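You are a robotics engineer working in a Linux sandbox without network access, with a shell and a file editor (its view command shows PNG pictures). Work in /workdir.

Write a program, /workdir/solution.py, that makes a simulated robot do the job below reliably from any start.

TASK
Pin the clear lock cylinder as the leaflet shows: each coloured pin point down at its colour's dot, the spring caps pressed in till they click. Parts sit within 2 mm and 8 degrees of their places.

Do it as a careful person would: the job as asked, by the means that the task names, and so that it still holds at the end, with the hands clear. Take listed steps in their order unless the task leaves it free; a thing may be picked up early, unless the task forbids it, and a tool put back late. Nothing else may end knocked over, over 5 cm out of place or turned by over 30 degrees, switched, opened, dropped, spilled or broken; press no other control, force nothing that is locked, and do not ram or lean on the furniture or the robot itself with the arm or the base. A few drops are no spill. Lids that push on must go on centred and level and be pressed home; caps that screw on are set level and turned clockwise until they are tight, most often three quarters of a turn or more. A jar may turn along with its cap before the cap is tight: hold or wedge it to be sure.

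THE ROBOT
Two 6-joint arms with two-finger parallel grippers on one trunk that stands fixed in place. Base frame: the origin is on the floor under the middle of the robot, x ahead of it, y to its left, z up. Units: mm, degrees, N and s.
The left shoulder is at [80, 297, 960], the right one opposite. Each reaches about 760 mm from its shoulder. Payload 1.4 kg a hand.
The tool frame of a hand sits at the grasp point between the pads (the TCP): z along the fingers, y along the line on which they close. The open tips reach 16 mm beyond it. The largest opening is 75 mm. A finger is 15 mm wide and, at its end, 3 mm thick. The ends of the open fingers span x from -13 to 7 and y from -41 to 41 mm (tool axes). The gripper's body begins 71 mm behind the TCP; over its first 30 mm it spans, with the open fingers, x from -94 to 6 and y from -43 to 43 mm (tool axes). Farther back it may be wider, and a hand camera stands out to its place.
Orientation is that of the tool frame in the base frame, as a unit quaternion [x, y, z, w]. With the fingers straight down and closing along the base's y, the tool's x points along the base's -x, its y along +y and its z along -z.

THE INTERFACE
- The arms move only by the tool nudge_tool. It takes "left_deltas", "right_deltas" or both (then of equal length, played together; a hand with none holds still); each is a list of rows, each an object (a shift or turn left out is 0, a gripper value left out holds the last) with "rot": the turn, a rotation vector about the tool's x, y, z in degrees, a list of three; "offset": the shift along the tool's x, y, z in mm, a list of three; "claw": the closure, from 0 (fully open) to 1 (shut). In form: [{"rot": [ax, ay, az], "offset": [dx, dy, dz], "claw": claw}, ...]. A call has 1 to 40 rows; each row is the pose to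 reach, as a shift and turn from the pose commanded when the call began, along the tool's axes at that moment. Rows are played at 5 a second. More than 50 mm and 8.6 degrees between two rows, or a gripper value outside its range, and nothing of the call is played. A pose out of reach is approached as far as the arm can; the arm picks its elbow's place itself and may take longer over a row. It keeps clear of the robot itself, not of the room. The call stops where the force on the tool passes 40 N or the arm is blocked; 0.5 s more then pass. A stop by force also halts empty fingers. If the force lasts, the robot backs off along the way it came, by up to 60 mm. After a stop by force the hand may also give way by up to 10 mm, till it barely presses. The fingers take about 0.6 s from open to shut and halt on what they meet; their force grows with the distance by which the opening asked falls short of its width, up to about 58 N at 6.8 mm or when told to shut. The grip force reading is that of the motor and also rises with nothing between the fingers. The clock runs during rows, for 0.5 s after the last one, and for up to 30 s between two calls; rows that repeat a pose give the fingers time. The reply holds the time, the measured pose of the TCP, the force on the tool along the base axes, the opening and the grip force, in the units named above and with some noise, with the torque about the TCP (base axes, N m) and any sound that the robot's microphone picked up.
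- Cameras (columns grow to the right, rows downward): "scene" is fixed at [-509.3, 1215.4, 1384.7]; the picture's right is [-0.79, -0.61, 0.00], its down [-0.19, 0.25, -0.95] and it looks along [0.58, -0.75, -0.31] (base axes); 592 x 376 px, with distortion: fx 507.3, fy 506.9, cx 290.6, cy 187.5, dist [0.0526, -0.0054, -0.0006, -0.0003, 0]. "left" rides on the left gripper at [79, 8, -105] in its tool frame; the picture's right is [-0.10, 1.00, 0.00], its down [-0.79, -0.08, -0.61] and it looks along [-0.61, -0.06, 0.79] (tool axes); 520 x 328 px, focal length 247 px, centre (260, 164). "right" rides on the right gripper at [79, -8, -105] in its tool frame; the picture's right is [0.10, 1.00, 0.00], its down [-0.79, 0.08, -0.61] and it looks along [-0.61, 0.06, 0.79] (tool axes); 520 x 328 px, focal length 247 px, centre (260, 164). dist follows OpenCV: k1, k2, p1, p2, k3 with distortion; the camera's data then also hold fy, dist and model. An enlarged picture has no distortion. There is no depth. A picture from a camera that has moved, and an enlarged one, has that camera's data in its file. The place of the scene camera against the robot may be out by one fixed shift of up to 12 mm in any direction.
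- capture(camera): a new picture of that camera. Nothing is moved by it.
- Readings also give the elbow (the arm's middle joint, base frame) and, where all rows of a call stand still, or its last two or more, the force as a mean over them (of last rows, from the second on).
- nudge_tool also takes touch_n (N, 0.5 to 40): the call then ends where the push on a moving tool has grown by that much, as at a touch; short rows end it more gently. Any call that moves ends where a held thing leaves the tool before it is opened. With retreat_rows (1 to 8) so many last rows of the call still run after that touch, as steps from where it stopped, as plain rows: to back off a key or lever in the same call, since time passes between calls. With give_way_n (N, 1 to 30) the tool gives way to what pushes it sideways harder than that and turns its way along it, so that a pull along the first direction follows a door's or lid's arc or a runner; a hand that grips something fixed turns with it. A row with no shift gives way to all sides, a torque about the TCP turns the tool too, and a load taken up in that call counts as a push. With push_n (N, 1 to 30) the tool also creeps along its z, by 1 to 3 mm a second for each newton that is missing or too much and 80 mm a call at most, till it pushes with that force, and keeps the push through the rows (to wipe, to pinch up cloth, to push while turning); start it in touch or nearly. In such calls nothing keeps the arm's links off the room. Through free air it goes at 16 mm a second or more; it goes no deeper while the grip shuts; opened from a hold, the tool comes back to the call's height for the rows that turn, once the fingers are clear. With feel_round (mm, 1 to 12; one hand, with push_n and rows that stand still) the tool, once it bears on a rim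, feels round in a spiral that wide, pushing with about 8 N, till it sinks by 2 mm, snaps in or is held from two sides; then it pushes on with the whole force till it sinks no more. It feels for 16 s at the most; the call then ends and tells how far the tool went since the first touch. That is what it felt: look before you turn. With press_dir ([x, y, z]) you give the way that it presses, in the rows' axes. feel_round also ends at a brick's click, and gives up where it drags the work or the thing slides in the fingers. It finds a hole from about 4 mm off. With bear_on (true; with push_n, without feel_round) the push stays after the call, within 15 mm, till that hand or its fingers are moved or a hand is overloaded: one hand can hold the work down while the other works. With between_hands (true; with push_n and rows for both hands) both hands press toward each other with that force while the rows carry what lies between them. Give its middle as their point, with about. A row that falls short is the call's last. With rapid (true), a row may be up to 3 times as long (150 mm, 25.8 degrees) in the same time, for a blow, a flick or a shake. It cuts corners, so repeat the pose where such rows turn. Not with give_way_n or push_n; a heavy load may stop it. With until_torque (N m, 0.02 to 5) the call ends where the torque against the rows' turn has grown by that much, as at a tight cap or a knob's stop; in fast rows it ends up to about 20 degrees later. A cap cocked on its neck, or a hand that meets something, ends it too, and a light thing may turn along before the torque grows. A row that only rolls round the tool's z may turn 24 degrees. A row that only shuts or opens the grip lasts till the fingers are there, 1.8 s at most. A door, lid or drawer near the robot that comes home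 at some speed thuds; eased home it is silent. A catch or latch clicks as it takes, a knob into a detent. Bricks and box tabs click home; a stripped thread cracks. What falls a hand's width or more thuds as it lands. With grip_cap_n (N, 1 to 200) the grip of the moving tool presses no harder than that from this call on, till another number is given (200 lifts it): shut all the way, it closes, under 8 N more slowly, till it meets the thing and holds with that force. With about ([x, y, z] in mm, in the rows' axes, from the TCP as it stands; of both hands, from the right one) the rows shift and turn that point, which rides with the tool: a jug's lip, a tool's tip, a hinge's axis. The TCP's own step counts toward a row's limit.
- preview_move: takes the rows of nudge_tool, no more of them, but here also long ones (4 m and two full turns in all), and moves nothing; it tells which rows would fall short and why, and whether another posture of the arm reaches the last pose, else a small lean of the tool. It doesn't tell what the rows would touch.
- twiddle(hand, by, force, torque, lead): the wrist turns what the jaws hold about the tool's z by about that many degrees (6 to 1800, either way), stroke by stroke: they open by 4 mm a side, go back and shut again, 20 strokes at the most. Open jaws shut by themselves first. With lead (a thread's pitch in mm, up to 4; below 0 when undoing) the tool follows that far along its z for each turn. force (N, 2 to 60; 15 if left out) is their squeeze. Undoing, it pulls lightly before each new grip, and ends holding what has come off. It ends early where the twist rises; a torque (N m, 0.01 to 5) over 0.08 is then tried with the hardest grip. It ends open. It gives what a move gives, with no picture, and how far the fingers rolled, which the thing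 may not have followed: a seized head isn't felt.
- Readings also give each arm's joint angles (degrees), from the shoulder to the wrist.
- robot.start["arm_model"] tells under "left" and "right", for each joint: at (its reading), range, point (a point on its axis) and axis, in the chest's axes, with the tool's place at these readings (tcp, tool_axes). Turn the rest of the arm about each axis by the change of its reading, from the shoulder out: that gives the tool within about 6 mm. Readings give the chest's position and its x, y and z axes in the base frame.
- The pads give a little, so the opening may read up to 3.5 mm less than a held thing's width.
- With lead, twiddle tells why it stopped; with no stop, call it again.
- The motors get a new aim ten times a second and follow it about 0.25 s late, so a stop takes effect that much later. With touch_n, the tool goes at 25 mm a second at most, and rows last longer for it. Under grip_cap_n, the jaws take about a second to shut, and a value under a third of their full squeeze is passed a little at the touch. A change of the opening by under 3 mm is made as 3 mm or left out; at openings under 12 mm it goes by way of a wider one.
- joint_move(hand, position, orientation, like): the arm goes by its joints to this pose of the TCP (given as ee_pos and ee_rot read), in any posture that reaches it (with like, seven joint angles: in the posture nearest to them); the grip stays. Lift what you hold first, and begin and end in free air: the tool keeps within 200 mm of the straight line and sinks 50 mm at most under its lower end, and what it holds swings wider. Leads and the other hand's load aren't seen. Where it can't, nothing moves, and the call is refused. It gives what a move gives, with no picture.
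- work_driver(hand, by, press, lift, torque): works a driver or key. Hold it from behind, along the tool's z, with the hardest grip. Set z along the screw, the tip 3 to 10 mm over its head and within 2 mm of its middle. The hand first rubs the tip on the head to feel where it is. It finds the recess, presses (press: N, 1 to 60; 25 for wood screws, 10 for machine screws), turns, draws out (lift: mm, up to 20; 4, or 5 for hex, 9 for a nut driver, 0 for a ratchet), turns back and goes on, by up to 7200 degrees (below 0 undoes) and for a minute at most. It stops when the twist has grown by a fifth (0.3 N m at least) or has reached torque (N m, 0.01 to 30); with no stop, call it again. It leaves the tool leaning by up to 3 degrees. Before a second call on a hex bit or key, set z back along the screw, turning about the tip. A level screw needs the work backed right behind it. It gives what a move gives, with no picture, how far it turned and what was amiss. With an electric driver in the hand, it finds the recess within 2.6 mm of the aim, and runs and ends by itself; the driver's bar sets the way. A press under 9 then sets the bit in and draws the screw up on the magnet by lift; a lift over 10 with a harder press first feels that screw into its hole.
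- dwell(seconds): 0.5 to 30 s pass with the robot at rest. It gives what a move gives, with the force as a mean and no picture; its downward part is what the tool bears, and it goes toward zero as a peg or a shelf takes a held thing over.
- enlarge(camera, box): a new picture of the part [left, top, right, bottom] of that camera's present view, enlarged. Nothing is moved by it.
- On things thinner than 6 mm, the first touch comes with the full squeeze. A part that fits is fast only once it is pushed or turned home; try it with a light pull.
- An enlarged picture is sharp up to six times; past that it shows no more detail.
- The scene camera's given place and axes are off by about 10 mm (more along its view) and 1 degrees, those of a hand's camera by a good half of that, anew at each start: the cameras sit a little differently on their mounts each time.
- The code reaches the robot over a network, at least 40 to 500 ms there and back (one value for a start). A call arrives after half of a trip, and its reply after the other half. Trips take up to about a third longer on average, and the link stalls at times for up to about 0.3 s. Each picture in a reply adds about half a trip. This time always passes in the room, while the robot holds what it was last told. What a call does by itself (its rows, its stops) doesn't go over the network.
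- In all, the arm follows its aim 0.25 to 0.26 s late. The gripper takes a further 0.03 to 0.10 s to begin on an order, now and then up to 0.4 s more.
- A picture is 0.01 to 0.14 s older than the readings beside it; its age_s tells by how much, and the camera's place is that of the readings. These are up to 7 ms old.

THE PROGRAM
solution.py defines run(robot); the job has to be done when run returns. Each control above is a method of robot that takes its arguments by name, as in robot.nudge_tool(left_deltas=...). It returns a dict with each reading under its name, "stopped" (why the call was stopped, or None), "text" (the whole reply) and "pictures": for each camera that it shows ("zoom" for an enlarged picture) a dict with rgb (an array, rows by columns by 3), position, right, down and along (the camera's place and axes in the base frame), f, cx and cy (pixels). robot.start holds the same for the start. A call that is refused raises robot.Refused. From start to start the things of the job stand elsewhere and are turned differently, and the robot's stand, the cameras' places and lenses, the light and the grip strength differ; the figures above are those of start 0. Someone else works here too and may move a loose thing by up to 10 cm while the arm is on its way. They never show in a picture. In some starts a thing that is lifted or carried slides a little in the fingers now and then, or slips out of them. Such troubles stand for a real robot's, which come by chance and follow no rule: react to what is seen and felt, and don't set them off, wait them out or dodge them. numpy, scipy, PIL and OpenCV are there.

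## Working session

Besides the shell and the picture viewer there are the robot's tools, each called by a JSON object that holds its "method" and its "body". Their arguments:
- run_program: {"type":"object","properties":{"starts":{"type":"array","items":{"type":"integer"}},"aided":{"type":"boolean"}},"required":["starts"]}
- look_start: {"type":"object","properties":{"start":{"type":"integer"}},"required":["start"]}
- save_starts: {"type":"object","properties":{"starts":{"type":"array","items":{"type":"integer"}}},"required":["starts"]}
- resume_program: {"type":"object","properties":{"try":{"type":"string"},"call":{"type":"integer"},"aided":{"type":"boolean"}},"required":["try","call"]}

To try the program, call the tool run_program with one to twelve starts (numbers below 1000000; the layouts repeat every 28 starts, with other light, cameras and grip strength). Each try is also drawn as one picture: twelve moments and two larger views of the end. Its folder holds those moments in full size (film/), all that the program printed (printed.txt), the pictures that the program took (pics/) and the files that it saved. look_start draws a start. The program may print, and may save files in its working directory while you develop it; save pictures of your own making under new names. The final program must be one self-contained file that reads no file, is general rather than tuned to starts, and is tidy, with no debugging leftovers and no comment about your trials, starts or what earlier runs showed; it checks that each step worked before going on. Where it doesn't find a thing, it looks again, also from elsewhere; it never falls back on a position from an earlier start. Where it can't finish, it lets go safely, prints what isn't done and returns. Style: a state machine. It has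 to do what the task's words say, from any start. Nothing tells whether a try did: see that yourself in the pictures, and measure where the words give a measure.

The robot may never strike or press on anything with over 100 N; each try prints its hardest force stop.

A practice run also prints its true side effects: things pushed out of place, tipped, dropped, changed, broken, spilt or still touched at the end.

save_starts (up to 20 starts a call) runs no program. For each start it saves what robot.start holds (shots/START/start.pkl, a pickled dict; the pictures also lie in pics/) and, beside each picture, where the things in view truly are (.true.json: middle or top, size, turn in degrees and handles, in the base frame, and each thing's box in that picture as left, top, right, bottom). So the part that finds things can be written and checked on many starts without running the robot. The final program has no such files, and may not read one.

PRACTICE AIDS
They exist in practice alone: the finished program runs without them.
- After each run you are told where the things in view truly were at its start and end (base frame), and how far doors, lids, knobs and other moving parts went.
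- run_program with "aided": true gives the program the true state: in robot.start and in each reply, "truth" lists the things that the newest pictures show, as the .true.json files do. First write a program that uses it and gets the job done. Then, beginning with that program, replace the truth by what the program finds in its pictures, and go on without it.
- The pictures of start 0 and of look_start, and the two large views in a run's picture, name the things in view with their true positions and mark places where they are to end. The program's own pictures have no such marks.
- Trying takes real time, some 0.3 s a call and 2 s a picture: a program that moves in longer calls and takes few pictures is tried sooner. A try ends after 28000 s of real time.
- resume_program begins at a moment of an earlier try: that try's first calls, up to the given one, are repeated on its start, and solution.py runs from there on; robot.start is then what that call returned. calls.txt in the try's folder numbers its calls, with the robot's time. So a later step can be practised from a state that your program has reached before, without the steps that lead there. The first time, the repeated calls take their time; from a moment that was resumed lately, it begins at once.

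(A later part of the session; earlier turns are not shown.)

```bash
cd /workdir && cat src/a_base.py src/c_room.py src/e_parts.py
```

```text
"""Pins the clear teaching lock cylinder: core, key, key pins, driver pins, spring caps.

All places are in the kit's frame: the origin lies on the bench under the middle of the
board, x points away from the robot, y to its left, z up (mm, degrees). Each hand finds
itself in that frame by fitting the kit's fixed edges to its camera's pictures.
"""
import collections
import copy
import functools
import itertools

import cv2
import numpy as np
from scipy.linalg import block_diag
from scipy.spatial.transform import Rotation

# ---------------------------------------------------------------- the kit

MAT_Z = 11
BOARD = (-160, 140, -300, 340)
BENCH_FRONT, BENCH_HEIGHT = -210, 740
HOLDERS = [(x, y) for x in (-118, -60, 25, 83) for y in (185, 240, 295)]
HOLDER_Z = 19
RACK = [(-122, 118 - 42 * k) for k in range(6)]
RACK_Z = 38
LOCK_X, LOCK_FRONT, LOCK_BACK, LOCK_TOP = -5, -24.1, 104.1, 130.1
LOCK_MIDDLE = np.array([LOCK_X, 40, 0])
BORE_Z, BORE_R = 59, 25.1
CHAMBERS = [85 - 18 * k for k in range(6)]
DOT_X, DOT_Z = -47, 23.1
CRADLE_X, KEY_X = -105, 82
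PIN_LENGTH = dict(red=19, yellow=22, green=25, orange=28, blue=31, purple=34)


def block(x, y, half_x, half_y, top, foot=0):
    return (x - half_x, y - half_y, foot, x + half_x, y + half_y, top)


HOLDER_BLOCKS = [block(x, y, 12, 12, HOLDER_Z) for x, y in HOLDERS]
RACK_BLOCK = block(-122, 13, 12, 117, RACK_Z)
POSTS = ([block(CRADLE_X + s * 28.7, y, 3.1, 5, 39) for s in (-1, 1) for y in (-242, -145)]
         + [block(KEY_X + s * 6.3, y, 3, 4, 40) for s in (-1, 1) for y in (-214, -110)])
PLINTH = block(LOCK_X, 40, 49.8, 79.7, 22.3)
TOWER = block(LOCK_X, 40, 13.1, 64.1, LOCK_TOP)

# ---------------------------------------------------------------- geometry

EX, EY, EZ = np.eye(3)
inv = np.linalg.inv


def norm(v):
    return np.linalg.norm(v, axis=-1)


def unit(v):
    v = np.asarray(v, float)
    return v / np.maximum(norm(v)[..., None], 1e-9)


def turn(vector):
    return cv2.Rodrigues(np.radians(np.asarray(vector, float)))[0]


def turn_of(matrix):
    return np.degrees(Rotation.from_matrix(matrix[:3, :3]).as_rotvec())


def pose(rotation=np.eye(3), at=(0, 0, 0)):
    frame = np.eye(4)
    frame[:3, :3], frame[:3, 3] = rotation, at
    return frame


def twist(six):
    return pose(turn(six[3:]), six[:3])


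def shifted(frame, by):
    return pose(at=by) @ frame


def apply(frame, points):
    return np.asarray(points) @ frame[:3, :3].T + frame[:3, 3]


def swing(a, b):
    """The least rotation that takes direction a to direction b."""
    axis = np.cross(a, b)
    return turn(unit(axis) * np.degrees(np.arctan2(norm(axis), np.dot(a, b))))


def angle(a, b):
    return np.degrees(np.arccos(np.clip(np.dot(unit(a), unit(b)), -1, 1)))


def heading(v):
    return np.degrees(np.arctan2(v[1], v[0]))


def between(a, b, share):
    return pose(turn(share * turn_of(b[:3, :3] @ a[:3, :3].T)) @ a[:3, :3],
                a[:3, 3] + share * (b[:3, 3] - a[:3, 3]))


def attitude(azimuth, tilt=0, lean=0):
    """Tool axes: the camera faces the azimuth, the fingers tilt toward it and lean to its left."""
    return (turn([0, 0, azimuth]) @ turn([lean, 0, 0]) @ np.diag([-1., 1, -1])
            @ turn([0, -tilt, 0]))


def ground(points):
    """The height of board or bench under each point."""
    flat = np.asarray(points)[..., :2]
    return MAT_Z * ((flat > BOARD[::2]) & (flat < BOARD[1::2])).all(-1)


class Lock:
    """The housing stands loose on the mat. Its frame is the kit's, moved as far as it has slid."""

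    frame = pose()

    @classmethod
    def slid(cls, x, y, yaw):
        middle = pose(at=LOCK_MIDDLE)
        return cls.frame @ middle @ twist([x, y, 0, 0, 0, yaw]) @ inv(middle)

    @classmethod
    def to_kit(cls, points):
        return apply(cls.frame, points)

    @classmethod
    def from_kit(cls, points):
        return apply(inv(cls.frame), points)


# ---------------------------------------------------------------- arm kinematics

JOINT_LOW = np.array([-140, -85, 21, -85, -84, -114.])
JOINT_HIGH = np.array([140, 114, 170, 85, 84, 114.])
JOINT_AXIS = (2, 1, 1, 1, 2, 0)
JOINT_ZERO = (0, 0, 90, 0, 0, 0)
LINKS = ((0, 0, 0), (20, 0, 0), (0, 0, 264), (245, 0, 60), (74, 0, 0), (0, 0, 0))
FLANGE = pose(turn([0, 90, 0]), (166.3, 0, -44))
LINK_MASS = np.array([0, 1.47, .98, .47, .4, .7])
LINK_MIDDLE = ((0, 0, 0), (0, 0, 130), (120, 0, 55), (60, 0, 50), (35, 0, 0), (80, 0, 0))


def link_frames(q):
    frame, frames = np.eye(4), []
    for value, axis, zero, link in zip(q, JOINT_AXIS, JOINT_ZERO, LINKS):
        frame = frame @ pose(turn(np.eye(3)[axis] * (value - zero)), link)
        frames.append(frame)
    return np.array(frames)


def forward(q):
    """The tool's pose, seen from the first joint's axis at shoulder height."""
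    return link_frames(q)[-1] @ FLANGE


def inverse(tool):
    """Joint angles for one tool pose or a stack of them; NaN where out of reach."""
    flange = tool @ inv(FLANGE)
    wrist, axes = flange[..., :3, 3], flange[..., :3, :3]
    first = np.arctan2(wrist[..., 1], wrist[..., 0])
    cos, sin = np.cos(first)[..., None], np.sin(first)[..., None]
    out = cos * axes[..., 0, :] + sin * axes[..., 1, :]
    side = cos * axes[..., 1, :] - sin * axes[..., 0, :]
    pitch = np.arctan2(-axes[..., 2, 0], out[..., 0])
    reach = norm(wrist[..., :2]) - LINKS[1][0] - LINKS[4][0] * np.cos(pitch)
    rise = wrist[..., 2] + LINKS[4][0] * np.sin(pitch)
    upper, fore = norm(LINKS[2]), norm(LINKS[3])
    with np.errstate(invalid='ignore'):
        bend = np.arccos((reach**2 + rise**2 - upper**2 - fore**2) / (2 * upper * fore))
    second = np.arctan2(reach, rise) - np.arctan2(fore * np.sin(bend), upper + fore * np.cos(bend))
    third = bend + np.arctan2(LINKS[3][2], LINKS[3][0])
    return np.degrees(np.stack([first, second, third, pitch - second - third + np.pi / 2,
                                np.arcsin(np.clip(side[..., 0], -1, 1)),
                                np.arctan2(-side[..., 2], side[..., 1])], -1))


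def joint_room(q):
    """Degrees left to the nearest joint limit; negative where the pose can't be had."""
    return np.nan_to_num(np.minimum(q - JOINT_LOW, JOINT_HIGH - q), nan=-99).min(-1)


def gravity_torque(q):
    frames = link_frames(q)
    middles = np.einsum('nij,nj->ni', frames[:, :3, :3], LINK_MIDDLE) + frames[:, :3, 3]
    levers = np.einsum('ik,ikj->ij', np.triu(LINK_MASS), middles - frames[:, None, :3, 3])
    return (np.cross(levers, -9.81e-3 * EZ) * frames[np.arange(6), :3, JOINT_AXIS]).sum(1)


def jacobian(q, point=(0, 0, 0)):
    """Shift of a tool point and turn of the tool for one degree of each joint."""
    frames = link_frames(q)
    axes = frames[np.arange(6), :3, JOINT_AXIS]
    levers = apply(frames[-1] @ FLANGE, point) - frames[:, :3, 3]
    return np.vstack([np.radians(np.cross(axes, levers)).T, axes.T])


# ---------------------------------------------------------------- the hand and the room round it

FULL_GAP = 75
FINGER_FACE = 6.3
FINGER_Z = np.array([-60, -50, -40, -13.7, 15.5])
FINGER_THICK = np.array([25, 23, 18.95, 8, 2.55])
FINGER_BACK = np.array([-94, -70, -52, -26, -3.])
FINGER_TIP = FINGER_Z[-1]


def hand_hulls(gap, margin):
    """Convex pieces of the hand, in tool axes."""
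    hulls = [np.array(list(itertools.product((-94, 10), (-50, 50), (-58, -100))), float)]
    for side in (-1, 1):
        slices = [[(x, side * y, z + margin * (z == FINGER_TIP))
                   for x in (back - margin, FINGER_FACE + margin)
                   for y in (gap / 2 - margin, gap / 2 + thick + margin)]
                  for z, thick, back in zip(FINGER_Z, FINGER_THICK, FINGER_BACK)]
        hulls += [np.array(a + b) for a, b in zip(slices, slices[1:])]
    return hulls


def finger_edges(gap):
    """The fingers' outline as their own camera sees it."""
    edges = Edges()
    for side in (-1, 1):
        def at(z, share=1.):
            return FINGER_FACE, side * (gap / 2 + share * np.interp(z, FINGER_Z, FINGER_THICK)), z
        edges.line(at(-40), at(-16), 14, [EX])
        edges.line(at(-12), at(13), 20, [EX])
        edges.line(at(14.5, .2), at(14.5, .7), 6, [EX])
    return edges.rows[:, :3]


@functools.cache
def hand_balls(gap):
    """Balls (x, y, z, radius) that fill the fingers, the gripper's body and the camera."""
    balls = []
    for z in (14.5, 11, 7, 2, -4, -11, -18, -26, -36, -48):
        radius = max(1.5, np.interp(z, FINGER_Z, FINGER_THICK) / 2)
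        front, back = FINGER_FACE - radius, np.interp(z, FINGER_Z, FINGER_BACK) + radius
        for x in np.linspace(front, back, 2 + int((front - back) / (3 + radius))):
            balls += [(x, side * (gap / 2 + radius), z, radius) for side in (-1, 1)]
    balls += [(x, y, -70, 14) for x in (-2, -29, -56, -83) for y in (-44, -15, 15, 44)]
    balls += [(-44, 0, z, 42) for z in (-105, -140, -175)]
    balls += [(x, 0, -118, 14) for x in (10, 35, 60)] + [(87, y, -115, 20) for y in (-6, 6)]
    return np.array(balls)


def link_balls(root, q):
    """Balls that fill an arm's links, from the elbow to the wrist."""
    elbow, fore, _, wrist = (root @ link_frames(q))[2:, :3, 3]
    points = np.vstack([np.linspace(elbow, fore, 6), (fore + wrist) / 2])
    return np.c_[points, np.full(len(points), 48)]


def body_rods(left, right):
    """The robot's beam and the arms' pedestals on it, given the shoulders' places."""
    across = unit(left - right)
    front = (left + right) / 2 + 55 * np.cross(across, EZ)
    return ([(front - down * EZ, across, 455, 35) for down in (125, 160)]
            + [(shoulder - 60 * EZ, EZ, 100, 58) for shoulder in (left, right)])


def carried(frames, balls):
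    """Balls given in a frame, or in each of a stack of frames, as the kit sees them."""
    points = balls[:, :3] @ np.swapaxes(frames[..., :3, :3], -1, -2) + frames[..., None, :3, 3]
    return np.concatenate([points, np.broadcast_to(balls[:, 3:], points[..., :1].shape)], -1)


FIXTURES = [*HOLDER_BLOCKS, RACK_BLOCK, *POSTS, *[block(CRADLE_X, y, 30, 5, 17) for y in (-242, -145)],
            (BOARD[0], BOARD[2], 0, BOARD[1], BOARD[3], MAT_Z)]
HOUSING = [PLINTH, TOWER, block(LOCK_X, 40, 34, 64, 74), block(LOCK_X, 40, 26, 64, 86)]
LEAFLET_FOOT, LEAFLET_FACE = np.array([152, 0, 0]), unit([-.9, 0, .43])


def clearance(balls, rods=(), boxes=FIXTURES, far=30):
    """The least distance of each set of balls from bench, leaflet, lock, boxes and rods.

    A rod is (middle, axis, half length, radius). Distances beyond far are not told apart.
    """
    def around(local, bounds):
        """For each of the bounds that some balls come near: its index, theirs, and their middles."""
        local = np.ascontiguousarray(local.T)
        low, high = (local - radii).min(1) - far, (local + radii).max(1) + far
        for k in np.nonzero(((bounds[:, 0] < high) & (bounds[:, 1] > low)).all(1))[0]:
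            near = np.nonzero(local[2] - radii - far < bounds[k, 1, 2])[0]
            yield k, near, local.take(near, 1)

    points, radii = balls[..., :3].reshape(-1, 3), balls[..., 3].ravel()
    room = np.minimum(points[:, 2], (points - LEAFLET_FOOT) @ LEAFLET_FACE)
    for local, group in ((Lock.from_kit(points), HOUSING), (points, boxes)):
        corners = np.reshape(group, (-1, 2, 3))
        for k, near, some in around(local, corners):
            beyond = some - np.clip(some, *corners[k, :, :, None])
            room[near] = np.minimum(room[near], np.sqrt((beyond**2).sum(0)))
    if len(rods):
        middles, axes, halves, widths = map(np.array, zip(*rods))
        extents = halves[:, None] * np.abs(axes) + widths[:, None]
        for k, near, some in around(points, np.stack([middles - extents, middles + extents], 1)):
            way = some - middles[k, :, None]
            along = np.abs(axes[k] @ way)
            across = np.sqrt(np.maximum((way**2).sum(0) - along**2, 0))
            beyond = np.maximum(along - halves[k], 0)**2 + np.maximum(across - widths[k], 0)**2
            room[near] = np.minimum(room[near], np.sqrt(beyond))
    return np.minimum((room - radii).reshape(balls.shape[:-1]).min(-1), far)
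# ---------------------------------------------------------------- the loose parts
# A part's frame lies at the end that goes in first; z runs to its other end. For core and key,
# y is the side that must be up.

PROFILES = {colour: [(0, 2.5), (4, 6), (length - .8, 6), (length, 5.2)]
            for colour, length in PIN_LENGTH.items()}
PROFILES.update(driver=[(0, 4.5), (1.5, 6), (18.5, 6), (20, 4.5)],
                cap=[(0, 5.1), (20, 5.1), (20.9, 6), (26, 6), (26, 8), (36, 8), (37, 7)],
                core=[(0, 22), (2.5, 24.7), (128, 24.7), (128, 28), (146, 28)])
CAP_SHANK = 26
COIL_R, COIL_PITCH, COILS, WIRE_R = 4.7, 3.23, 6, .55
STOWED = dict(key=(KEY_X, -82, 44.8), core=(CRADLE_X, -131, 40.2))
SEATED = dict(key=(LOCK_X, 98.4, 58.8), core=(LOCK_X, 104.2, 58.8))
TRAVEL = dict(core=128, key=140)            # from the first touch to the seat
NOSE = dict(core=(0, 0, 0), key=(0, -10, 0))
BUTT = dict(core=(0, 17, 146), key=(0, -4.7, 199.5))
SHEAR_Z, CAP_HOME_Z = 83, 104.1
KEYWAY = (3.6, -18.3, 8.3)                  # half width, floor and roof
KEY_HALF, KEY_SHOULDER, KEY_LENGTH = 3, 140, 199.5
BOW, BOW_R = np.array([0, -4.7, 172.5]), 27
KEY_LINES = [((-17.4, 6), (-17.4, 140)), ((6.8, 122), (6.8, 140)), ((12.3, 140), (12.3, 151)),
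             ((-21.7, 140), (12.3, 140)), ((-17.4, 6), (-13, 0)), ((-13, 0), (-7.4, 0)),
             ((-7.4, 0), (-1.4, 6))]
ALONG_BORE = turn([90, 0, 0])


def round_edges(profile, eye):
    """The rims and flanks of a turned part that an eye sees."""
    edges = Edges()
    corners = np.array([(profile[0][0], 0), *profile, (profile[-1][0], 0)], float)
    normals = unit(np.diff(corners, axis=0))[:, ::-1] * (-1, 1)
    facing = np.arctan2(eye[1], eye[0])

    def outward(a):
        return np.stack([np.cos(facing + a), np.sin(facing + a), 0 * a], -1)

    for k, (z, radius) in enumerate(corners[1:-1]):
        out = outward(np.linspace(0, 2 * np.pi, int(14 + 1.5 * radius), endpoint=False))
        edges.add(z * EZ + radius * out, np.cross(EZ, out),
                  [up * EZ + side * out for up, side in normals[k:k + 2]])
    for (z, radius), (end, next_radius) in zip(profile, profile[1:]):
        if radius == next_radius and norm(eye[:2]) > radius:
            for out in outward(np.arccos(radius / norm(eye[:2])) * np.array([-1, 1])):
                edges.line(z * EZ + radius * out, end * EZ + radius * out,
                           int(min(end - z, 20 + (end - z) / 2) / 1.5), [eye])
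    return unhidden(edges.facing(eye), profile, eye)


def unhidden(rows, profile, eye):
    """Those edges that a turned body doesn't hide from the eye."""
    heights, radii = np.transpose(profile)
    ahead = rows[:, :1] + unit(eye - rows[:, :1]) * radii.max() * np.linspace(.1, 5, 30)[:, None]
    return rows[~(norm(ahead[..., :2]) < np.interp(ahead[..., 2], heights, radii, 0, 0) - .15).any(1)]


def cap_edges(eye):
    """The brass plug, and the near side of its spring, which is wound left-handed."""
    edges, plug = Edges(), PROFILES['cap'][1:]
    turns = np.linspace(0, COILS, 14 * COILS)[:, None]
    out = np.cos(2 * np.pi * turns) * EX - np.sin(2 * np.pi * turns) * EY
    wire = COIL_R * out + (WIRE_R + COIL_PITCH * turns) * EZ
    along = COIL_PITCH * EZ - 2 * np.pi * COIL_R * np.cross(EZ, out)
    near = out @ unit(eye * (1, 1, 0)) > -.3
    for side in (-WIRE_R, WIRE_R):
        edges.add((wire + side * unit(np.cross(along, eye - wire)))[near], along[near], [eye])
    return np.vstack([round_edges(plug, eye), unhidden(edges.facing(eye), plug, eye)])


def core_edges(eye):
    edges, (half, floor, roof) = Edges(), KEYWAY
    slot = [(-half, floor, 146), (half, floor, 146), (half, roof, 146), (-half, roof, 146)]
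    for a, b, count in zip(slot, slot[1:] + slot, (5, 20, 5, 20)):
        edges.line(a, b, count, [EZ])
    for side in (-1, 1):
        edges.line((1.5 * side, 28, 132), (1.5 * side, 28, 144), 12, [EY])
    return np.vstack([round_edges(PROFILES['core'], eye), edges.facing(eye)])


def key_edges(eye):
    """The key's outline, but for its cuts, which differ from lock to lock."""
    edges, side = Edges(), np.sign(eye[0]) * EX
    for a, b in KEY_LINES:
        count = 4 + int(norm(np.subtract(a, b)) / 4)
        edges.line(KEY_HALF * side + (0, *a), KEY_HALF * side + (0, *b), count, [side])
    edges.circle(KEY_HALF * side + BOW + 13 * EZ, 7, side, 20)
    a = np.radians(np.arange(-135, 136, 6))[:, None]
    out = np.cos(a) * EZ + np.sin(a) * EY
    for face in (side, -side):
        edges.add(KEY_HALF * face + BOW + BOW_R * out, np.cross(EX, out), [face, out])
    for (a, b), out in zip(KEY_LINES[1:3] + KEY_LINES[5:], (EY, EY, -EZ, EY - EZ)):
        edges.line((0, *a) - KEY_HALF * side, (0, *b) - KEY_HALF * side, 6, [out])
    return edges.facing(eye)


class Part:
    """A part and its pose: in the kit's frame while loose, the tool's while held, then the lock's."""

    def __init__(self, kind, frame):
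        self.kind, self.frame = kind, frame
        self.small = kind not in ('core', 'key')
        self.length = KEY_LENGTH if kind == 'key' else PROFILES[kind][-1][0]

    @classmethod
    def at(cls, kind, middle, axis):
        part = cls(kind, pose(turn([0, 0, heading(axis) + 90]) @ turn([angle(axis, EZ), 0, 0]), middle))
        part.frame = shifted(part.frame, -part.length / 2 * part.axis)
        return part

    @property
    def axis(self):
        return self.frame[:3, 2]

    @property
    def tip(self):
        return self.frame[:3, 3]

    @property
    def middle(self):
        return self.tip + self.length / 2 * self.axis

    def moved(self, frame):
        return Part(self.kind, frame @ self.frame)

    def reversed(self):
        return Part.at(self.kind, self.middle, -self.axis)

    def edges(self, eye):
        special = dict(core=core_edges, key=key_edges, cap=cap_edges).get(self.kind)
        return special(eye) if special else round_edges(PROFILES[self.kind], eye)

    def rods(self):
        if self.kind == 'key':
            return ([(apply(self.frame, BOW), self.frame[:3, 0], KEY_HALF, BOW_R)]
                    + [(apply(self.frame, (0, y, 75)), self.axis, 75, 4) for y in (-13, -5, 3)])
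        profile = PROFILES[self.kind]
        return [(self.tip + (z + end) / 2 * self.axis, self.axis, (end - z) / 2, max(radius, other))
                for (z, radius), (end, other) in zip(profile, profile[1:]) if end > z]

    def balls(self):
        """Balls that roughly fill the part, in its own frame."""
        if self.kind == 'key':
            return np.array([(0, y, z, 4) for y in (-13, 3) for z in range(4, 200, 12)]
                            + [(0, -28, BOW[2], 4)])
        profile = np.array(PROFILES[self.kind])
        return np.array([(0, 0, z, np.interp(z, *profile.T))
                         for z in np.linspace(profile[1, 1], self.length - profile[-2, 1], 5)])

    def fit(self, views, spread, about=None, hidden=screened):
        """The part moved to match the views, and the share of its edges that were found.

        spread is the covariance of its shift and turn in its own axes, about a point of it.
        """
        pivot = pose(at=self.length / 2 * EZ if about is None else about)
        if self.small:
            spread = block_diag(spread[:5, :5], 25**2)

        def stepped(x):
            return self.frame @ pivot @ twist([*x[:5], 0] if self.small else x) @ inv(pivot)

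        def spun(spin):
            def tried(x):
                return stepped(x) @ pose(turn(self.small * (spin + x[5]) * EZ))

            def outline(eye, x, view):
                rows = self.edges(eye)
                return rows[~hidden(apply(tried(x), rows[:, 0]), view.eye)]

            x, _, share = fit_edges(views, outline, lambda x, view: inv(view.camera) @ tried(x), spread, slack=.9)
            return Part(self.kind, stepped(x)), share

        return max(map(spun, range(0, 360, 72 if self.kind == 'cap' else 360)), key=lambda fit: fit[1])


def rods_of(parts):
    return [rod for part in parts for rod in part.rods()]


def in_chamber(kind, k):
    """A pin or cap as it sits in a chamber once the key is in."""
    z = SHEAR_Z - PIN_LENGTH.get(kind, 0) if kind != 'cap' else CAP_HOME_Z
    return Part(kind, pose(at=(LOCK_X, CHAMBERS[k], z)))


def squared(held):
    """A part, given in the tool's frame, as the shutting pads centre it and turn it square."""
    if not held.small:
        return held
    pinched = held.tip + np.clip((9 * EZ - held.tip) @ held.axis, 0, held.length) * held.axis
    axis = unit(held.axis * (1, 0, 1))
    if abs(held.axis[1]) > .9:
        pinched, axis = held.middle, np.sign(held.axis[1]) * EY
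    return Part(held.kind, pose(swing(held.axis, axis), pinched * (1, 0, 1)) @ shifted(held.frame, -pinched))
```

```bash
cd /workdir && cat src/d_arm.py; cat my/lib.py my/ed.py my/b.sh my/s.sh
```

```text
# ---------------------------------------------------------------- one arm

STIFFNESS = np.radians([80, 80, 80, 12, 12, 12])       # N m for each degree of a joint
FRICTION = np.array([.26, .28, .4, .5, .5, .42])       # degrees by which a joint trails its aim
WEIGHT = dict(core=3., key=1.1)


class Trouble(Exception):
    """A step did not work out."""


def read_camera(picture):
    axes = Rotation.from_matrix(np.array([picture[k] for k in ('right', 'down', 'along')]).T)
    return pose(axes.as_matrix(), picture['position'])


class Arm:
    """One arm with its camera: learns where the hand truly is and moves it in the kit's frame."""

    # What the arm's readings leave out: joint zeros, camera mount, shoulder place, sag,
    # play, and a remainder that fades as the joints move on.
    ZERO, MOUNT, SHOULDER, SAG, PLAY, REST = (slice(6 * k, 6 * k + 6) for k in range(6))
    USUAL = np.r_[np.zeros(18), 0, .05, .02, .5, .4, 0, -.17, -.05, 0, -.03, -.03, -.06, np.zeros(6)]
    DOUBT = np.r_[.6, .6, .6, 3, 3, 3, 5, 5, 6, 1, 1, 1, 15, 15, 15, .4, .4, 4,
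                  .001, .05, .1, .3, .3, .001, .08, .03, .03, .04, .04, .04,
                  .12, .05, .05, .1, .1, .1]

    def __init__(self, robot, name):
        self.robot, self.name = robot, name
        self.side = 1 if name == 'left' else -1
        start = robot.start
        first_joint = np.array(start['arm_model'][name]['point'][0]) * (1, 1, 0)
        self.shoulder = pose(at=np.round(start['chest position']) + first_joint)
        self.in_kit = None
        self.home = np.array([45 * self.side, 0, 100, 70, 0, 0.])
        self.errors, self.spread = self.USUAL.copy(), np.diag(self.DOUBT**2)
        self.way, self.lag, self.friction = np.zeros(6), np.zeros(6), FRICTION
        self.q = self.aim = self.joints(start)
        self.gap = start[name + '_finger_gap']
        self.reply = start
        self.mount = inv(self.read_pose(start)) @ read_camera(start['pictures'][name])
        self.wide = View(start['pictures'][name])
        self.knows_fingers = self.crept = False
        self.held = None                            # the part in the fingers, in the tool's frame
        self.lost = None                            # the last one, where it left them unasked
        self.shunned = []                           # poses of the tool in which a step has failed
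        self.sounds = ''
        self.other = None

    # ---- readings

    def read_pose(self, reply):
        return pose(Rotation.from_quat(reply[self.name + '_ee_rot']).as_matrix(),
                    reply[self.name + '_ee_pos'])

    def joints(self, reply):
        """The joint angles, made finer by the tool's pose in the same reply."""
        a, s = reply[self.name + '_joint angles'], self.side
        q = np.array([-s * a[0], a[1], a[3], a[4], s * (a[5] - 90), -s * a[6]])
        model, read = self.shoulder @ forward(q), self.read_pose(reply)
        weight = 1 / np.array([.08, .08, .08, .04, .04, .04])
        miss = weight * np.r_[read[:3, 3] - model[:3, 3], turn_of(read @ inv(model))]
        slopes = jacobian(q) * weight[:, None]
        return q + np.linalg.solve(slopes.T @ slopes + np.eye(6) / .035**2, slopes.T @ miss)

    def note(self, reply):
        q = self.joints(reply)
        moved = q - self.q
        self.way = np.clip(self.way + moved * (np.abs(moved) > .04) / .15, -1, 1)
        keep = np.ones(len(self.errors))
        keep[self.REST] = np.exp(-.003 - np.abs(moved) / 3 - np.abs(moved).max() / 20)
        self.errors = self.errors * keep
        self.spread = self.spread * np.outer(keep, keep) + np.diag((1 - keep**2) * self.DOUBT**2)
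        self.q, self.gap, self.reply = q, reply[self.name + '_finger_gap'], reply
        self.sounds += str(reply.get('heard') or '')
        self.friction = FRICTION + (0, .07, 0, 0, 0, 0) * np.abs(gravity_torque(q))
        self.lag = self.aim + self.droop(q) - q

    def strain(self):
        """How far each joint is held off its aim, beyond what friction explains."""
        return self.lag - np.clip(self.lag, -1.3 * self.friction, 1.3 * self.friction)

    def give(self, q, point, force):
        """How far the joints yield to a force (N, in the kit's axes) on a point of the tool."""
        return np.degrees(force @ self.root[:3, :3] @ jacobian(q, point)[:3]) / 1000 / STIFFNESS

    def droop(self, q):
        if self.held is None or self.held.small:
            return np.zeros(6)
        return self.give(q, self.held.middle, -WEIGHT[self.held.kind] * EZ)

    # ---- where the hand truly is

    def bent(self, q, errors, torque):
        return (q + errors[self.ZERO] + errors[self.SAG] * torque + errors[self.PLAY] * self.way
                + errors[self.REST] - .07 * self.strain())

    def camera(self, errors=None, torque=None):
        errors = self.errors if errors is None else errors
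        torque = gravity_torque(self.q) if torque is None else torque
        return (self.in_kit @ twist(errors[self.SHOULDER]) @ forward(self.bent(self.q, errors, torque))
                @ self.mount @ twist(errors[self.MOUNT]))

    @property
    def root(self):
        return self.in_kit @ twist(self.errors[self.SHOULDER])

    @property
    def lens(self):
        """The camera's pose in the tool's frame."""
        return self.mount @ twist(self.errors[self.MOUNT])

    def tool(self, q=None):
        """The true pose of the tool, now or at other joint readings."""
        q = self.q if q is None else q
        return self.root @ forward(self.bent(q, self.errors, gravity_torque(q)))

    def load(self):
        """The held part in the kit's frame."""
        return self.held.moved(self.tool())

    def solve(self, tool):
        """The joint readings at which the tool truly has a pose (roughly, for a stack of poses)."""
        q = inverse(inv(self.root) @ tool)
        near = q - self.errors[self.ZERO] if q.ndim == 1 and not np.isnan(q).any() else self.q
        return q - self.bent(0, self.errors, gravity_torque(near))

    def camera_slopes(self):
        torque = gravity_torque(self.q)
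        back = inv(self.camera(torque=torque))
        steps = np.array([back @ self.camera(self.errors + .001 * e, torque)
                          for e in np.eye(len(self.errors))])
        return np.c_[steps[:, :3, 3], np.degrees(steps[:, (2, 0, 1), (1, 2, 0)])].T / .001

    def learn(self, seen, information):
        """Takes a camera pose, found with this much information, into the arm's errors."""
        noise = inv(information + 1e-6 * np.eye(6)) + np.diag([.1, .1, .1, .02, .02, .02])**2
        before = self.errors
        for _ in range(3):
            slopes, step = self.camera_slopes(), inv(self.camera()) @ seen
            miss = np.r_[step[:3, 3], turn_of(step)]
            gain = self.spread @ slopes.T @ inv(slopes @ self.spread @ slopes.T + noise)
            self.errors = before + gain @ (miss + slopes @ (self.errors - before))
            if norm(miss) < 3:
                break
        self.spread = self.spread - gain @ slopes @ self.spread
        self.spread = (self.spread + self.spread.T) / 2

    # ---- looking

    def view_of(self, picture):
        self.crept |= stride(read_camera(picture), self.read_pose(self.reply) @ self.mount) > 2.3
        margin = 1 if self.knows_fingers else 8
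        hidden = [apply(inv(self.lens), hull) for hull in hand_hulls(self.gap, margin)]
        return View(picture, None if self.in_kit is None else self.camera(), hidden)

    def snap(self):
        return self.view_of(self.robot.capture(camera=self.name)['pictures'][self.name])

    def enlarge(self, pixel, times):
        half = self.wide.size / times / 2
        middle = np.clip(pixel, half, self.wide.size - half)
        box = np.rint(np.r_[middle - half, middle + half]).astype(int).tolist()
        return self.view_of(self.robot.enlarge(camera=self.name, box=box)['pictures']['zoom'])

    def panorama(self):
        """The whole view at twice the detail, put together from its enlarged quarters."""
        w, h = (self.wide.size // 2).tolist()
        tiles = [[self.robot.enlarge(camera=self.name, box=[x, y, x + w, y + h])['pictures']['zoom']
                  for x in (0, w)] for y in (0, h)]
        whole = joined(*[joined(upper['rgb'], lower['rgb']) for upper, lower in zip(*tiles)])
        return self.view_of(dict(tiles[0][0], rgb=whole))

    def close_up(self, point, span):
        """An enlarged view, span mm high, round a point."""
        wide = self.wide
        wide.camera = self.camera()
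        return self.enlarge(wide.project(point), np.clip(wide.size[1] / span / wide.scale(point), 1.2, 6))

    def at_rest(self, take):
        """The views that take() returns, taken again if the arm has moved since its last readings."""
        for _ in range(3):
            self.crept = False
            views = take()
            if not self.crept:
                break
            self.note(self.robot.dwell(seconds=1))
        return views

    def locate(self, views, rods=()):
        """Corrects the hand's place by views taken just now; tells whether they matched the kit."""
        slopes, camera = self.camera_slopes(), self.camera()
        spread = slopes @ self.spread @ slopes.T + np.diag([.15, .15, .15, .03, .03, .03])**2
        for widen, enough in ((1, .4), (12, .52)):
            x, information, self.match, lock = fit_camera(views, camera, spread * widen, rods, .3 * widen)
            if self.match > enough:
                break
        else:
            return False
        if widen > 1:
            self.spread[self.REST, self.REST] += widen * np.diag(self.DOUBT[self.REST]**2)
        unbiased = x + np.linalg.solve(information + 1e-3 * np.eye(6), inv(spread * widen) @ x)
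        self.learn(camera @ twist(unbiased), information)
        Lock.frame = lock
        for view in views:
            view.camera = self.camera()
        return True

    def learn_fingers(self):
        """Finds how the camera sits on the hand from the fingers' outline, open and shut."""
        views = []
        for gap in (FULL_GAP, 20):
            self.grip(gap)
            views.append(self.enlarge((260, 185), 2.2))
            views[-1].free[:], views[-1].gap = 1, self.gap
        spread = self.spread[self.MOUNT, self.MOUNT]
        x, information, self.match = fit_edges(
            views, lambda eye, x, view: finger_edges(view.gap),
            lambda x, view: inv(self.mount @ twist(self.errors[self.MOUNT] + x)), spread)
        if self.match > .5:
            noise = inv(information + 1e-6 * np.eye(6)) + np.diag([.3, .1, .3, .02, .02, .02])**2
            gain = self.spread[:, self.MOUNT] @ inv(spread + noise)
            self.errors = self.errors + self.spread[:, self.MOUNT] @ inv(spread) @ x
            self.spread = self.spread - gain @ self.spread[self.MOUNT]
            self.knows_fingers = True

    # ---- moving

    def anchor(self):
        """Makes the present pose the commanded one, so that the aim is known exactly."""
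        here = self.shoulder @ forward(self.q)
        self.aim = self.q
        try:
            self.note(self.robot.joint_move(
                hand=self.name, position=here[:3, 3].tolist(),
                orientation=Rotation.from_matrix(here[:3, :3]).as_quat().tolist(),
                like=self.reply[self.name + '_joint angles']))
        except self.robot.Refused:
            pass

    def play(self, aims, gap=None, **options):
        """Sends joint aims as rows, the fingers going to gap at the end; tells whether all were played."""
        aims = [row for a, b in zip([self.aim, *aims], aims)
                for row in np.linspace(a, b, 2 + int(stride(forward(a), forward(b)) / 45))[1:]]
        for first in range(0, len(aims), 40):
            batch, back = aims[first:first + 40], inv(forward(self.aim))
            steps = [back @ forward(aim) for aim in batch]
            rows = [dict(rot=turn_of(s).tolist(), offset=s[:3, 3].tolist()) for s in steps]
            if gap is not None and first + 40 >= len(aims):
                for row in rows[-3:]:
                    row['claw'] = float(np.clip(1 - gap / FULL_GAP, 0, 1))
            reply = self.robot.nudge_tool(**{self.name + '_deltas': rows}, **options)
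            self.aim = batch[-1]
            self.note(reply)
            self.other.note(reply)
            cut_short = reply['stopped'] or 'short by' in reply['text']
            if cut_short:
                self.anchor()
            if self.held and self.gap < 2:
                self.lost, self.held = self.load(), None
                raise Trouble(f'the {self.lost.kind} slipped out of the fingers')
            if cut_short:
                return False
        return True

    def follow(self, path, gap=None, push=np.zeros(6)):
        """Takes the joints along a path, aiming past it by what friction holds them back."""
        aims, at = [], self.q
        lead = np.clip(self.lag / self.friction, -.5, .5)
        path = np.array(path)
        moving = np.abs(path - at).max(0) > .03
        for k, q in enumerate(path):
            ahead = path[min(k + 1, len(path) - 1)] - at
            lead = np.where(moving & (np.abs(ahead) > .01), np.sign(ahead), lead)
            aims.append(q - self.droop(q) + lead * self.friction + push)
            at = q
        return self.play(aims, gap)

    def travel(self, *stations, gap=None, pace=30):
        """Goes by the joints through other joint readings, easing in and out."""
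        corners = np.vstack([np.linspace(a, b, 7)[:-1] for a, b in zip([self.q, *stations], stations)]
                            + [stations[-1]])
        poses = [forward(q) for q in corners]
        gone = np.cumsum([0, *map(stride, poses, poses[1:])])
        marks = gone[-1] * eased(gone[-1] / pace)
        return self.follow(np.array([np.interp(marks, gone, joint) for joint in corners.T]).T, gap)

    def route(self, goal, room):
        """Stations on a free way to other joint readings; room(q) is the clearance along a path."""
        ends = min(room(self.q[None])[0], 14), min(room(goal[None])[0], 14)
        best, widest = [goal], -np.inf
        for lift, lower, home in [(0, 0, 0), (40, 0, 0), (0, 40, 0), (40, 40, 0), (100, 40, 0),
                                  (40, 100, 0), (160, 0, 0), (0, 160, 0), (160, 50, 0),
                                  (50, 160, 0), (160, 160, 0), (160, 160, 1)]:
            stations = [*self.risen(self.q, lift), *[self.home] * home,
                        *self.risen(goal, lower)[::-1], goal]
            path = np.vstack([np.linspace(a, b, 3 + int(np.abs(a - b).max() / 2))
                              for a, b in zip([self.q, *stations], stations)])
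            tips = np.array([forward(q)[:3, 3] for q in path])
            wanted = np.minimum(14, np.minimum(ends[0] - 1.5 + .1 * norm(tips - tips[0]),
                                               ends[1] - 1.5 + .1 * norm(tips - tips[-1])))
            spare = (room(path) - wanted).min()
            if spare > widest:
                best, widest = stations, spare
            if spare >= 0:
                break
        if widest < -8:
            raise Trouble(f'no free way for the {self.name} hand')
        return best

    def risen(self, q, height):
        """Joint readings on the way up from others, drawing in where the arm is too short."""
        stations, tool = [], forward(q)
        for _ in range(0, height, 20):
            tool = shifted(tool, 20 * EZ)
            for _ in range(12):
                if joint_room(inverse(tool)) > 0:
                    q = inverse(tool)
                    break
                tool = shifted(tool, -4 * unit(tool[:3, 3] * (1, 1, 0)))
            else:
                q = np.clip(q - (0, 2.5, 0, 0, 0, 0), JOINT_LOW, JOINT_HIGH)
                tool = forward(q)
            stations.append(q)
        return stations

    def balls(self):
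        """The whole arm as it stands, for the other arm to keep clear of."""
        return np.vstack([carried(self.tool(), hand_balls(self.gap)[-41:]),
                          carried(self.tool(), np.array([[-10, 0, -12, 22 + self.gap / 3]])),
                          link_balls(self.root, self.q)])

    def glide(self, goal, pace=12, gap=None, push=np.zeros(6)):
        """Takes the tool along a straight line to a pose."""
        here = self.tool()
        rows = max(norm(goal[:3, 3] - here[:3, 3]) / pace, norm(turn_of(inv(here) @ goal)) / 4)
        path = [self.solve(between(here, goal, s)) for s in eased(rows)]
        if joint_room(np.array(path)).min() < -2.5:
            raise Trouble(f'the {self.name} hand cannot reach')
        return self.follow(path, gap, push)

    def miss(self, goal, point):
        here = self.tool()
        return np.r_[apply(goal, point) - apply(here, point), turn_of(goal @ inv(here))]

    def trim(self, goal, point=(0, 0, 0), within=(.6, .6, 1.2), turned=1.2, tries=6):
        """Works a point of the tool to its goal with the few joints that serve best.

        A joint at rest jumps when it breaks free, so each one that moves adds some scatter.
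        """
        weight = 1 / np.r_[within, np.broadcast_to(turned, 3)]
        extra = np.zeros(6)
        for _ in range(tries):
            miss = self.miss(goal, point) * weight
            if np.abs(miss).max() < 1:
                return True
            axes = np.kron(np.eye(2), self.root[:3, :3])
            step = fewest_joints(axes @ jacobian(self.q, point) * weight[:, None], miss,
                                 .17 * self.friction)
            before, way = self.q, np.sign(step)
            extra = np.where(extra * way > 0, extra, 0)
            resting = np.clip(self.lag, -.5 * self.friction, .5 * self.friction)
            aim = self.q - self.droop(self.q) + np.where(way, step + way * self.friction + extra, resting)
            if not self.play([aim - .5 * step, aim - .15 * step, aim]):
                return False
            extra += np.where((self.q - before) * way < .3 * np.abs(step), .2 * way * self.friction, 0)
        return np.abs(self.miss(goal, point) * weight).max() < 1

    def lean(self, rest, point, forces):
        """From the aim rest, leans a point of the tool on what it touches with each force in turn."""
        return self.play([rest + self.give(self.q, point, force) for force in forces])

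    def grip(self, gap, force=200):
        self.play([self.aim], gap, grip_cap_n=force)


def stride(a, b):
    """The size of a step between two poses in mm, a degree counting as six."""
    return max(norm(a[:3, 3] - b[:3, 3]), 6 * norm(turn_of(inv(a) @ b)))


def eased(rows):
    """Shares of a way that would take so many rows at full pace, with a soft start and end."""
    count = int(np.ceil(rows)) + 3
    speed = np.minimum(1, np.minimum(np.arange(1, count + 1) / 2.5, np.arange(count, 0, -1) / 4.5))
    return np.cumsum(speed) / speed.sum()


def fewest_joints(slopes, miss, scatter):
    """The joint step with the least expected miss, counting each moved joint's scatter."""
    best, least = None, np.inf
    for chosen in list(itertools.product((0, 1), repeat=6))[1:]:
        used = slopes * chosen
        step = np.linalg.solve(used.T @ used + .02 * np.eye(6), used.T @ miss)
        stuck = np.abs(step) < 1.2 * scatter
        cost = ((miss - used @ step)**2).sum() + ((used * scatter * (1 + stuck))**2).sum()
        if cost < least:
            best, least = step, cost
    return best


def sweeping(push, toward):
    """Forces that keep up a push while a sideways force grows, weaving from side to side."""
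    share = np.linspace(0, 1, 13)[:, None]
    weave = .6 * np.sin(5 * np.pi * share) * np.cross(unit(push), toward)
    return [*(push + (.3 + .7 * share) * (toward + weave)), 1.5 * push, 1.5 * push]
import sys,os,pickle,glob,json,time
sys.path.insert(0,'/workdir/my')
from mont import mont
for _f in sorted(glob.glob('/workdir/src/[a-h]_*.py')):
    exec(compile(open(_f).read(),_f,'exec'))
np.set_printoptions(precision=2,suppress=True,linewidth=220)
def mkview(d):
    v=View.__new__(View);v.__dict__.update(d);return v
def load(p): return pickle.load(open(p,'rb'))
def canvas(v,s=2): return cv2.resize(v.rgb[:,:,::-1].copy(),None,fx=s,fy=s,interpolation=cv2.INTER_CUBIC)
def dots(im,px,s=2,col=(0,255,0),r=1):
    for p in px:
        if np.abs(p).max()<1e4: cv2.circle(im,tuple(np.rint(((p+.5)*s-.5)*16).astype(int).tolist()),int(r*16),col,-1,cv2.LINE_AA,4)
def show(ims,cols,name='a'): cv2.imwrite('/workdir/my/%s.png'%name,mont(ims,cols))
def logs(d):
    f=open(d+'/log.pk','rb');o=[]
    while True:
        try:o.append(pickle.load(f))
        except Exception:return o
def ortho(views,o,u,w,ur,wr,s=4,step=10,gam=1):
    U,W=np.meshgrid(np.arange(ur[0],ur[1],1/s),np.arange(wr[1],wr[0],-1/s));P=np.array(o)+U[...,None]*u+W[...,None]*w
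    im=np.zeros((*U.shape,3),np.uint8)
    for v in views:
        px=v.project(P);m=v.shows(px,0);im[m]=sample(v.rgb,px)[m][:,::-1]
    im=(255*(im/255.)**gam).astype(np.uint8)
    for a in range(-500,500,step):
        for b in range(-500,500,step):
            if ur[0]<=a<ur[1] and wr[0]<b<=wr[1]: cv2.drawMarker(im,(int((a-ur[0])*s),int((wr[1]-b)*s)),(255,255,0),0,4)
        if ur[0]<=a<ur[1]: cv2.putText(im,str(a),(int((a-ur[0])*s)-8,10),0,.33,(255,100,0))
        if wr[0]<a<=wr[1]: cv2.putText(im,str(a),(0,int((wr[1]-a)*s)+3),0,.33,(255,100,0))
    return im
def overlay(v,parts,s=1,r=.7):
    im=canvas(v,s)
    for p in parts:
        rows=p.edges(apply(inv(p.frame),v.eye));P=apply(p.frame,rows[:,0]);P=P[~behind(P,v.eye,SCREENS)];dots(im,v.project(P),s,r=r)
    return im
def moves(d):
    Lg=logs(d);rb=type('R',(),dict(start=Lg[0][2]));A={n:Arm(rb,n) for n in('left','right')};out=dict(left=[],right=[])
    for i,(name,k,r) in enumerate(Lg):
        if name=='joint_move': a=A[k['hand']];a.aim=a.q;a.note(r)
        if name=='nudge_tool':
            for h,a in A.items():
                if h+'_deltas' in k:
                    aims=np.array([a.aim]+[inverse(forward(a.aim)@pose(turn(w['rot']),w['offset'])) for w in k[h+'_deltas']]);q0=a.q;a.aim=aims[-1];a.note(r)
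                    out[h].append(dict(n=i,aims=aims,q0=q0,q=a.q,r=r))
    return out
def getarms(path):
    st,extra,n=load(path);arms=[]
    for d in st:
        a=Arm.__new__(Arm);a.__dict__.update(d);a.wide=mkview(d['wide']);a.__dict__.pop('droop',None);a.sounds='';a.shunned=[];a.held=None if d['held'] is None else Part(*d['held']);a.note(a.reply);arms.append(a)
    arms[0].other,arms[1].other=arms[::-1]
    for a in arms: a.robot=type('R',(),dict(start=load('/workdir/shots/0/start.pkl')))
    return arms,extra
def views(d,lo=0,hi=1e9):
    f=open(d+'/views.pk','rb');o=[]
    while True:
        try:x=pickle.load(f)
        except Exception:return o
        if x['n']>hi: return o
        if x['n']>=lo: x['rgb']=cv2.imdecode(x['rgb'],1);x['free']=cv2.imdecode(x['free'],0);o.append(mkview(x))
def survey(k):
    d='/workdir/sur/%d'%k
    c='/workdir/sur/c%d.pkl'%k
    if not os.path.exists(c):
        pickle.dump([v.__dict__ for v in views(d) if v.size[0]>1000],open(c,'wb'))
    V=[mkview(x) for x in load(c)]
    return V,truth(k)
def truth(k):
    T={}
    for t in load('/workdir/sur/%d/ck_sur.pkl'%k)[1]: T[t['name'],tuple(t['centre'])]=t
    for f in glob.glob('/workdir/shots/%d/pics/*.true.json'%k)+glob.glob('/workdir/shots/%d/*.true.json'%k):
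        J=json.load(open(f));J=J if isinstance(J,list) else J.get('things',[])
        for t in J:
            if 'centre' in t and not any(t['name']==n and norm(np.subtract(c,t['centre']))<4 for n,c in T): T[t['name'],tuple(t['centre'])]=t
    T=list(T.values());key=[t for t in T if 'giant' in t['name']][0]
    o=np.array([key['centre'][0]-82,key['centre'][1]+181,740])
    kind=lambda n:{'cylinder':'core','giant':'key','spring':'cap'}.get(n.split()[0],n.split()[0])
    return [dict(t,at=np.array(t['centre'])-o,kind=kind(t['name'])) for t in T]
def crop(v,P,span=50,n=100):
    w=unit(P-v.eye);r=unit(np.cross(w,EZ) if abs(w[2])<.999 else EX);d=np.cross(w,r)
    g=(np.arange(n)-n/2+.5)*span/n;G=P+g[None,:,None]*r+g[:,None,None]*d
    return sample(v.rgb,v.project(G))[:,:,::-1].copy()
def world(k):
    arms,_=getarms('/workdir/sur/%d/ck_sur.pkl'%k)
    P=[Part(kind,f) for s,kind,f in load('/workdir/sur/w%d.pkl'%k)]
    if k==11:
        P=[p for p in P if norm(p.middle-(-171,62,12))>5]+[Part.at('cap',(-163,58,15),unit([-.75,.5,-.41]))]
    return arms,P
class _U(pickle.Unpickler):
    def persistent_load(s,i): return globals().get(i)
def jl(run,n,name=''):
    j,n,name,Lock.frame=_U(open(sorted(glob.glob('/workdir/runs/%s/ck/%04d_*%s'%(run,n,name)))[0],'rb')).load();return j
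def cks(run): return [(int(os.path.basename(f)[:4]),os.path.basename(f)[9:],f) for f in sorted(glob.glob('/workdir/runs/%s/ck/*'%run))]
def jf(f):
    j,n,name,Lock.frame=_U(open(f,'rb')).load();return j
def overlay(v,parts,s=1,r=.7):
    im=canvas(v,s)
    for p in parts:
        rows=p.edges(apply(inv(p.frame),v.eye));P=apply(p.frame,rows[:,0]);px=v.project(P[~screened(P,v.eye)]);dots(im,px[v.shows(px)],s,r=r)
    return im
def ed(f,*pairs):
    f='/workdir/src/'+f if '/' not in f else f
    s=open(f).read()
    for a,b in zip(pairs[::2],pairs[1::2]):
        if isinstance(a,tuple):
            i=s.index(a[0]);j=len(s) if a[1] is None else s.index(a[1],i);s=s[:i]+b+s[j:]
        else:
            assert s.count(a)==1,(f,s.count(a),a)
            s=s.replace(a,b)
    open(f,'w').write(s)
#!/bin/bash
# b.sh ex/file.py ... : builds a development solution.py
cd /workdir
( for f in src/[a-h]_*.py src/dev.py "$@"; do cat $f; echo; echo; done ) > solution.py && python3 -m py_compile solution.py
#!/bin/bash
for d in /workdir/runs/$1_start*; do echo "== $(basename $d) $(tail -1 $d/out.txt)"; awk '/^#[0-9]+/{n=$1} /Setback|Not done|pinned|STOP|REFUSED|Error|heard: [^s]/{print n, substr($0,1,150)}' $d/out.txt; done
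```

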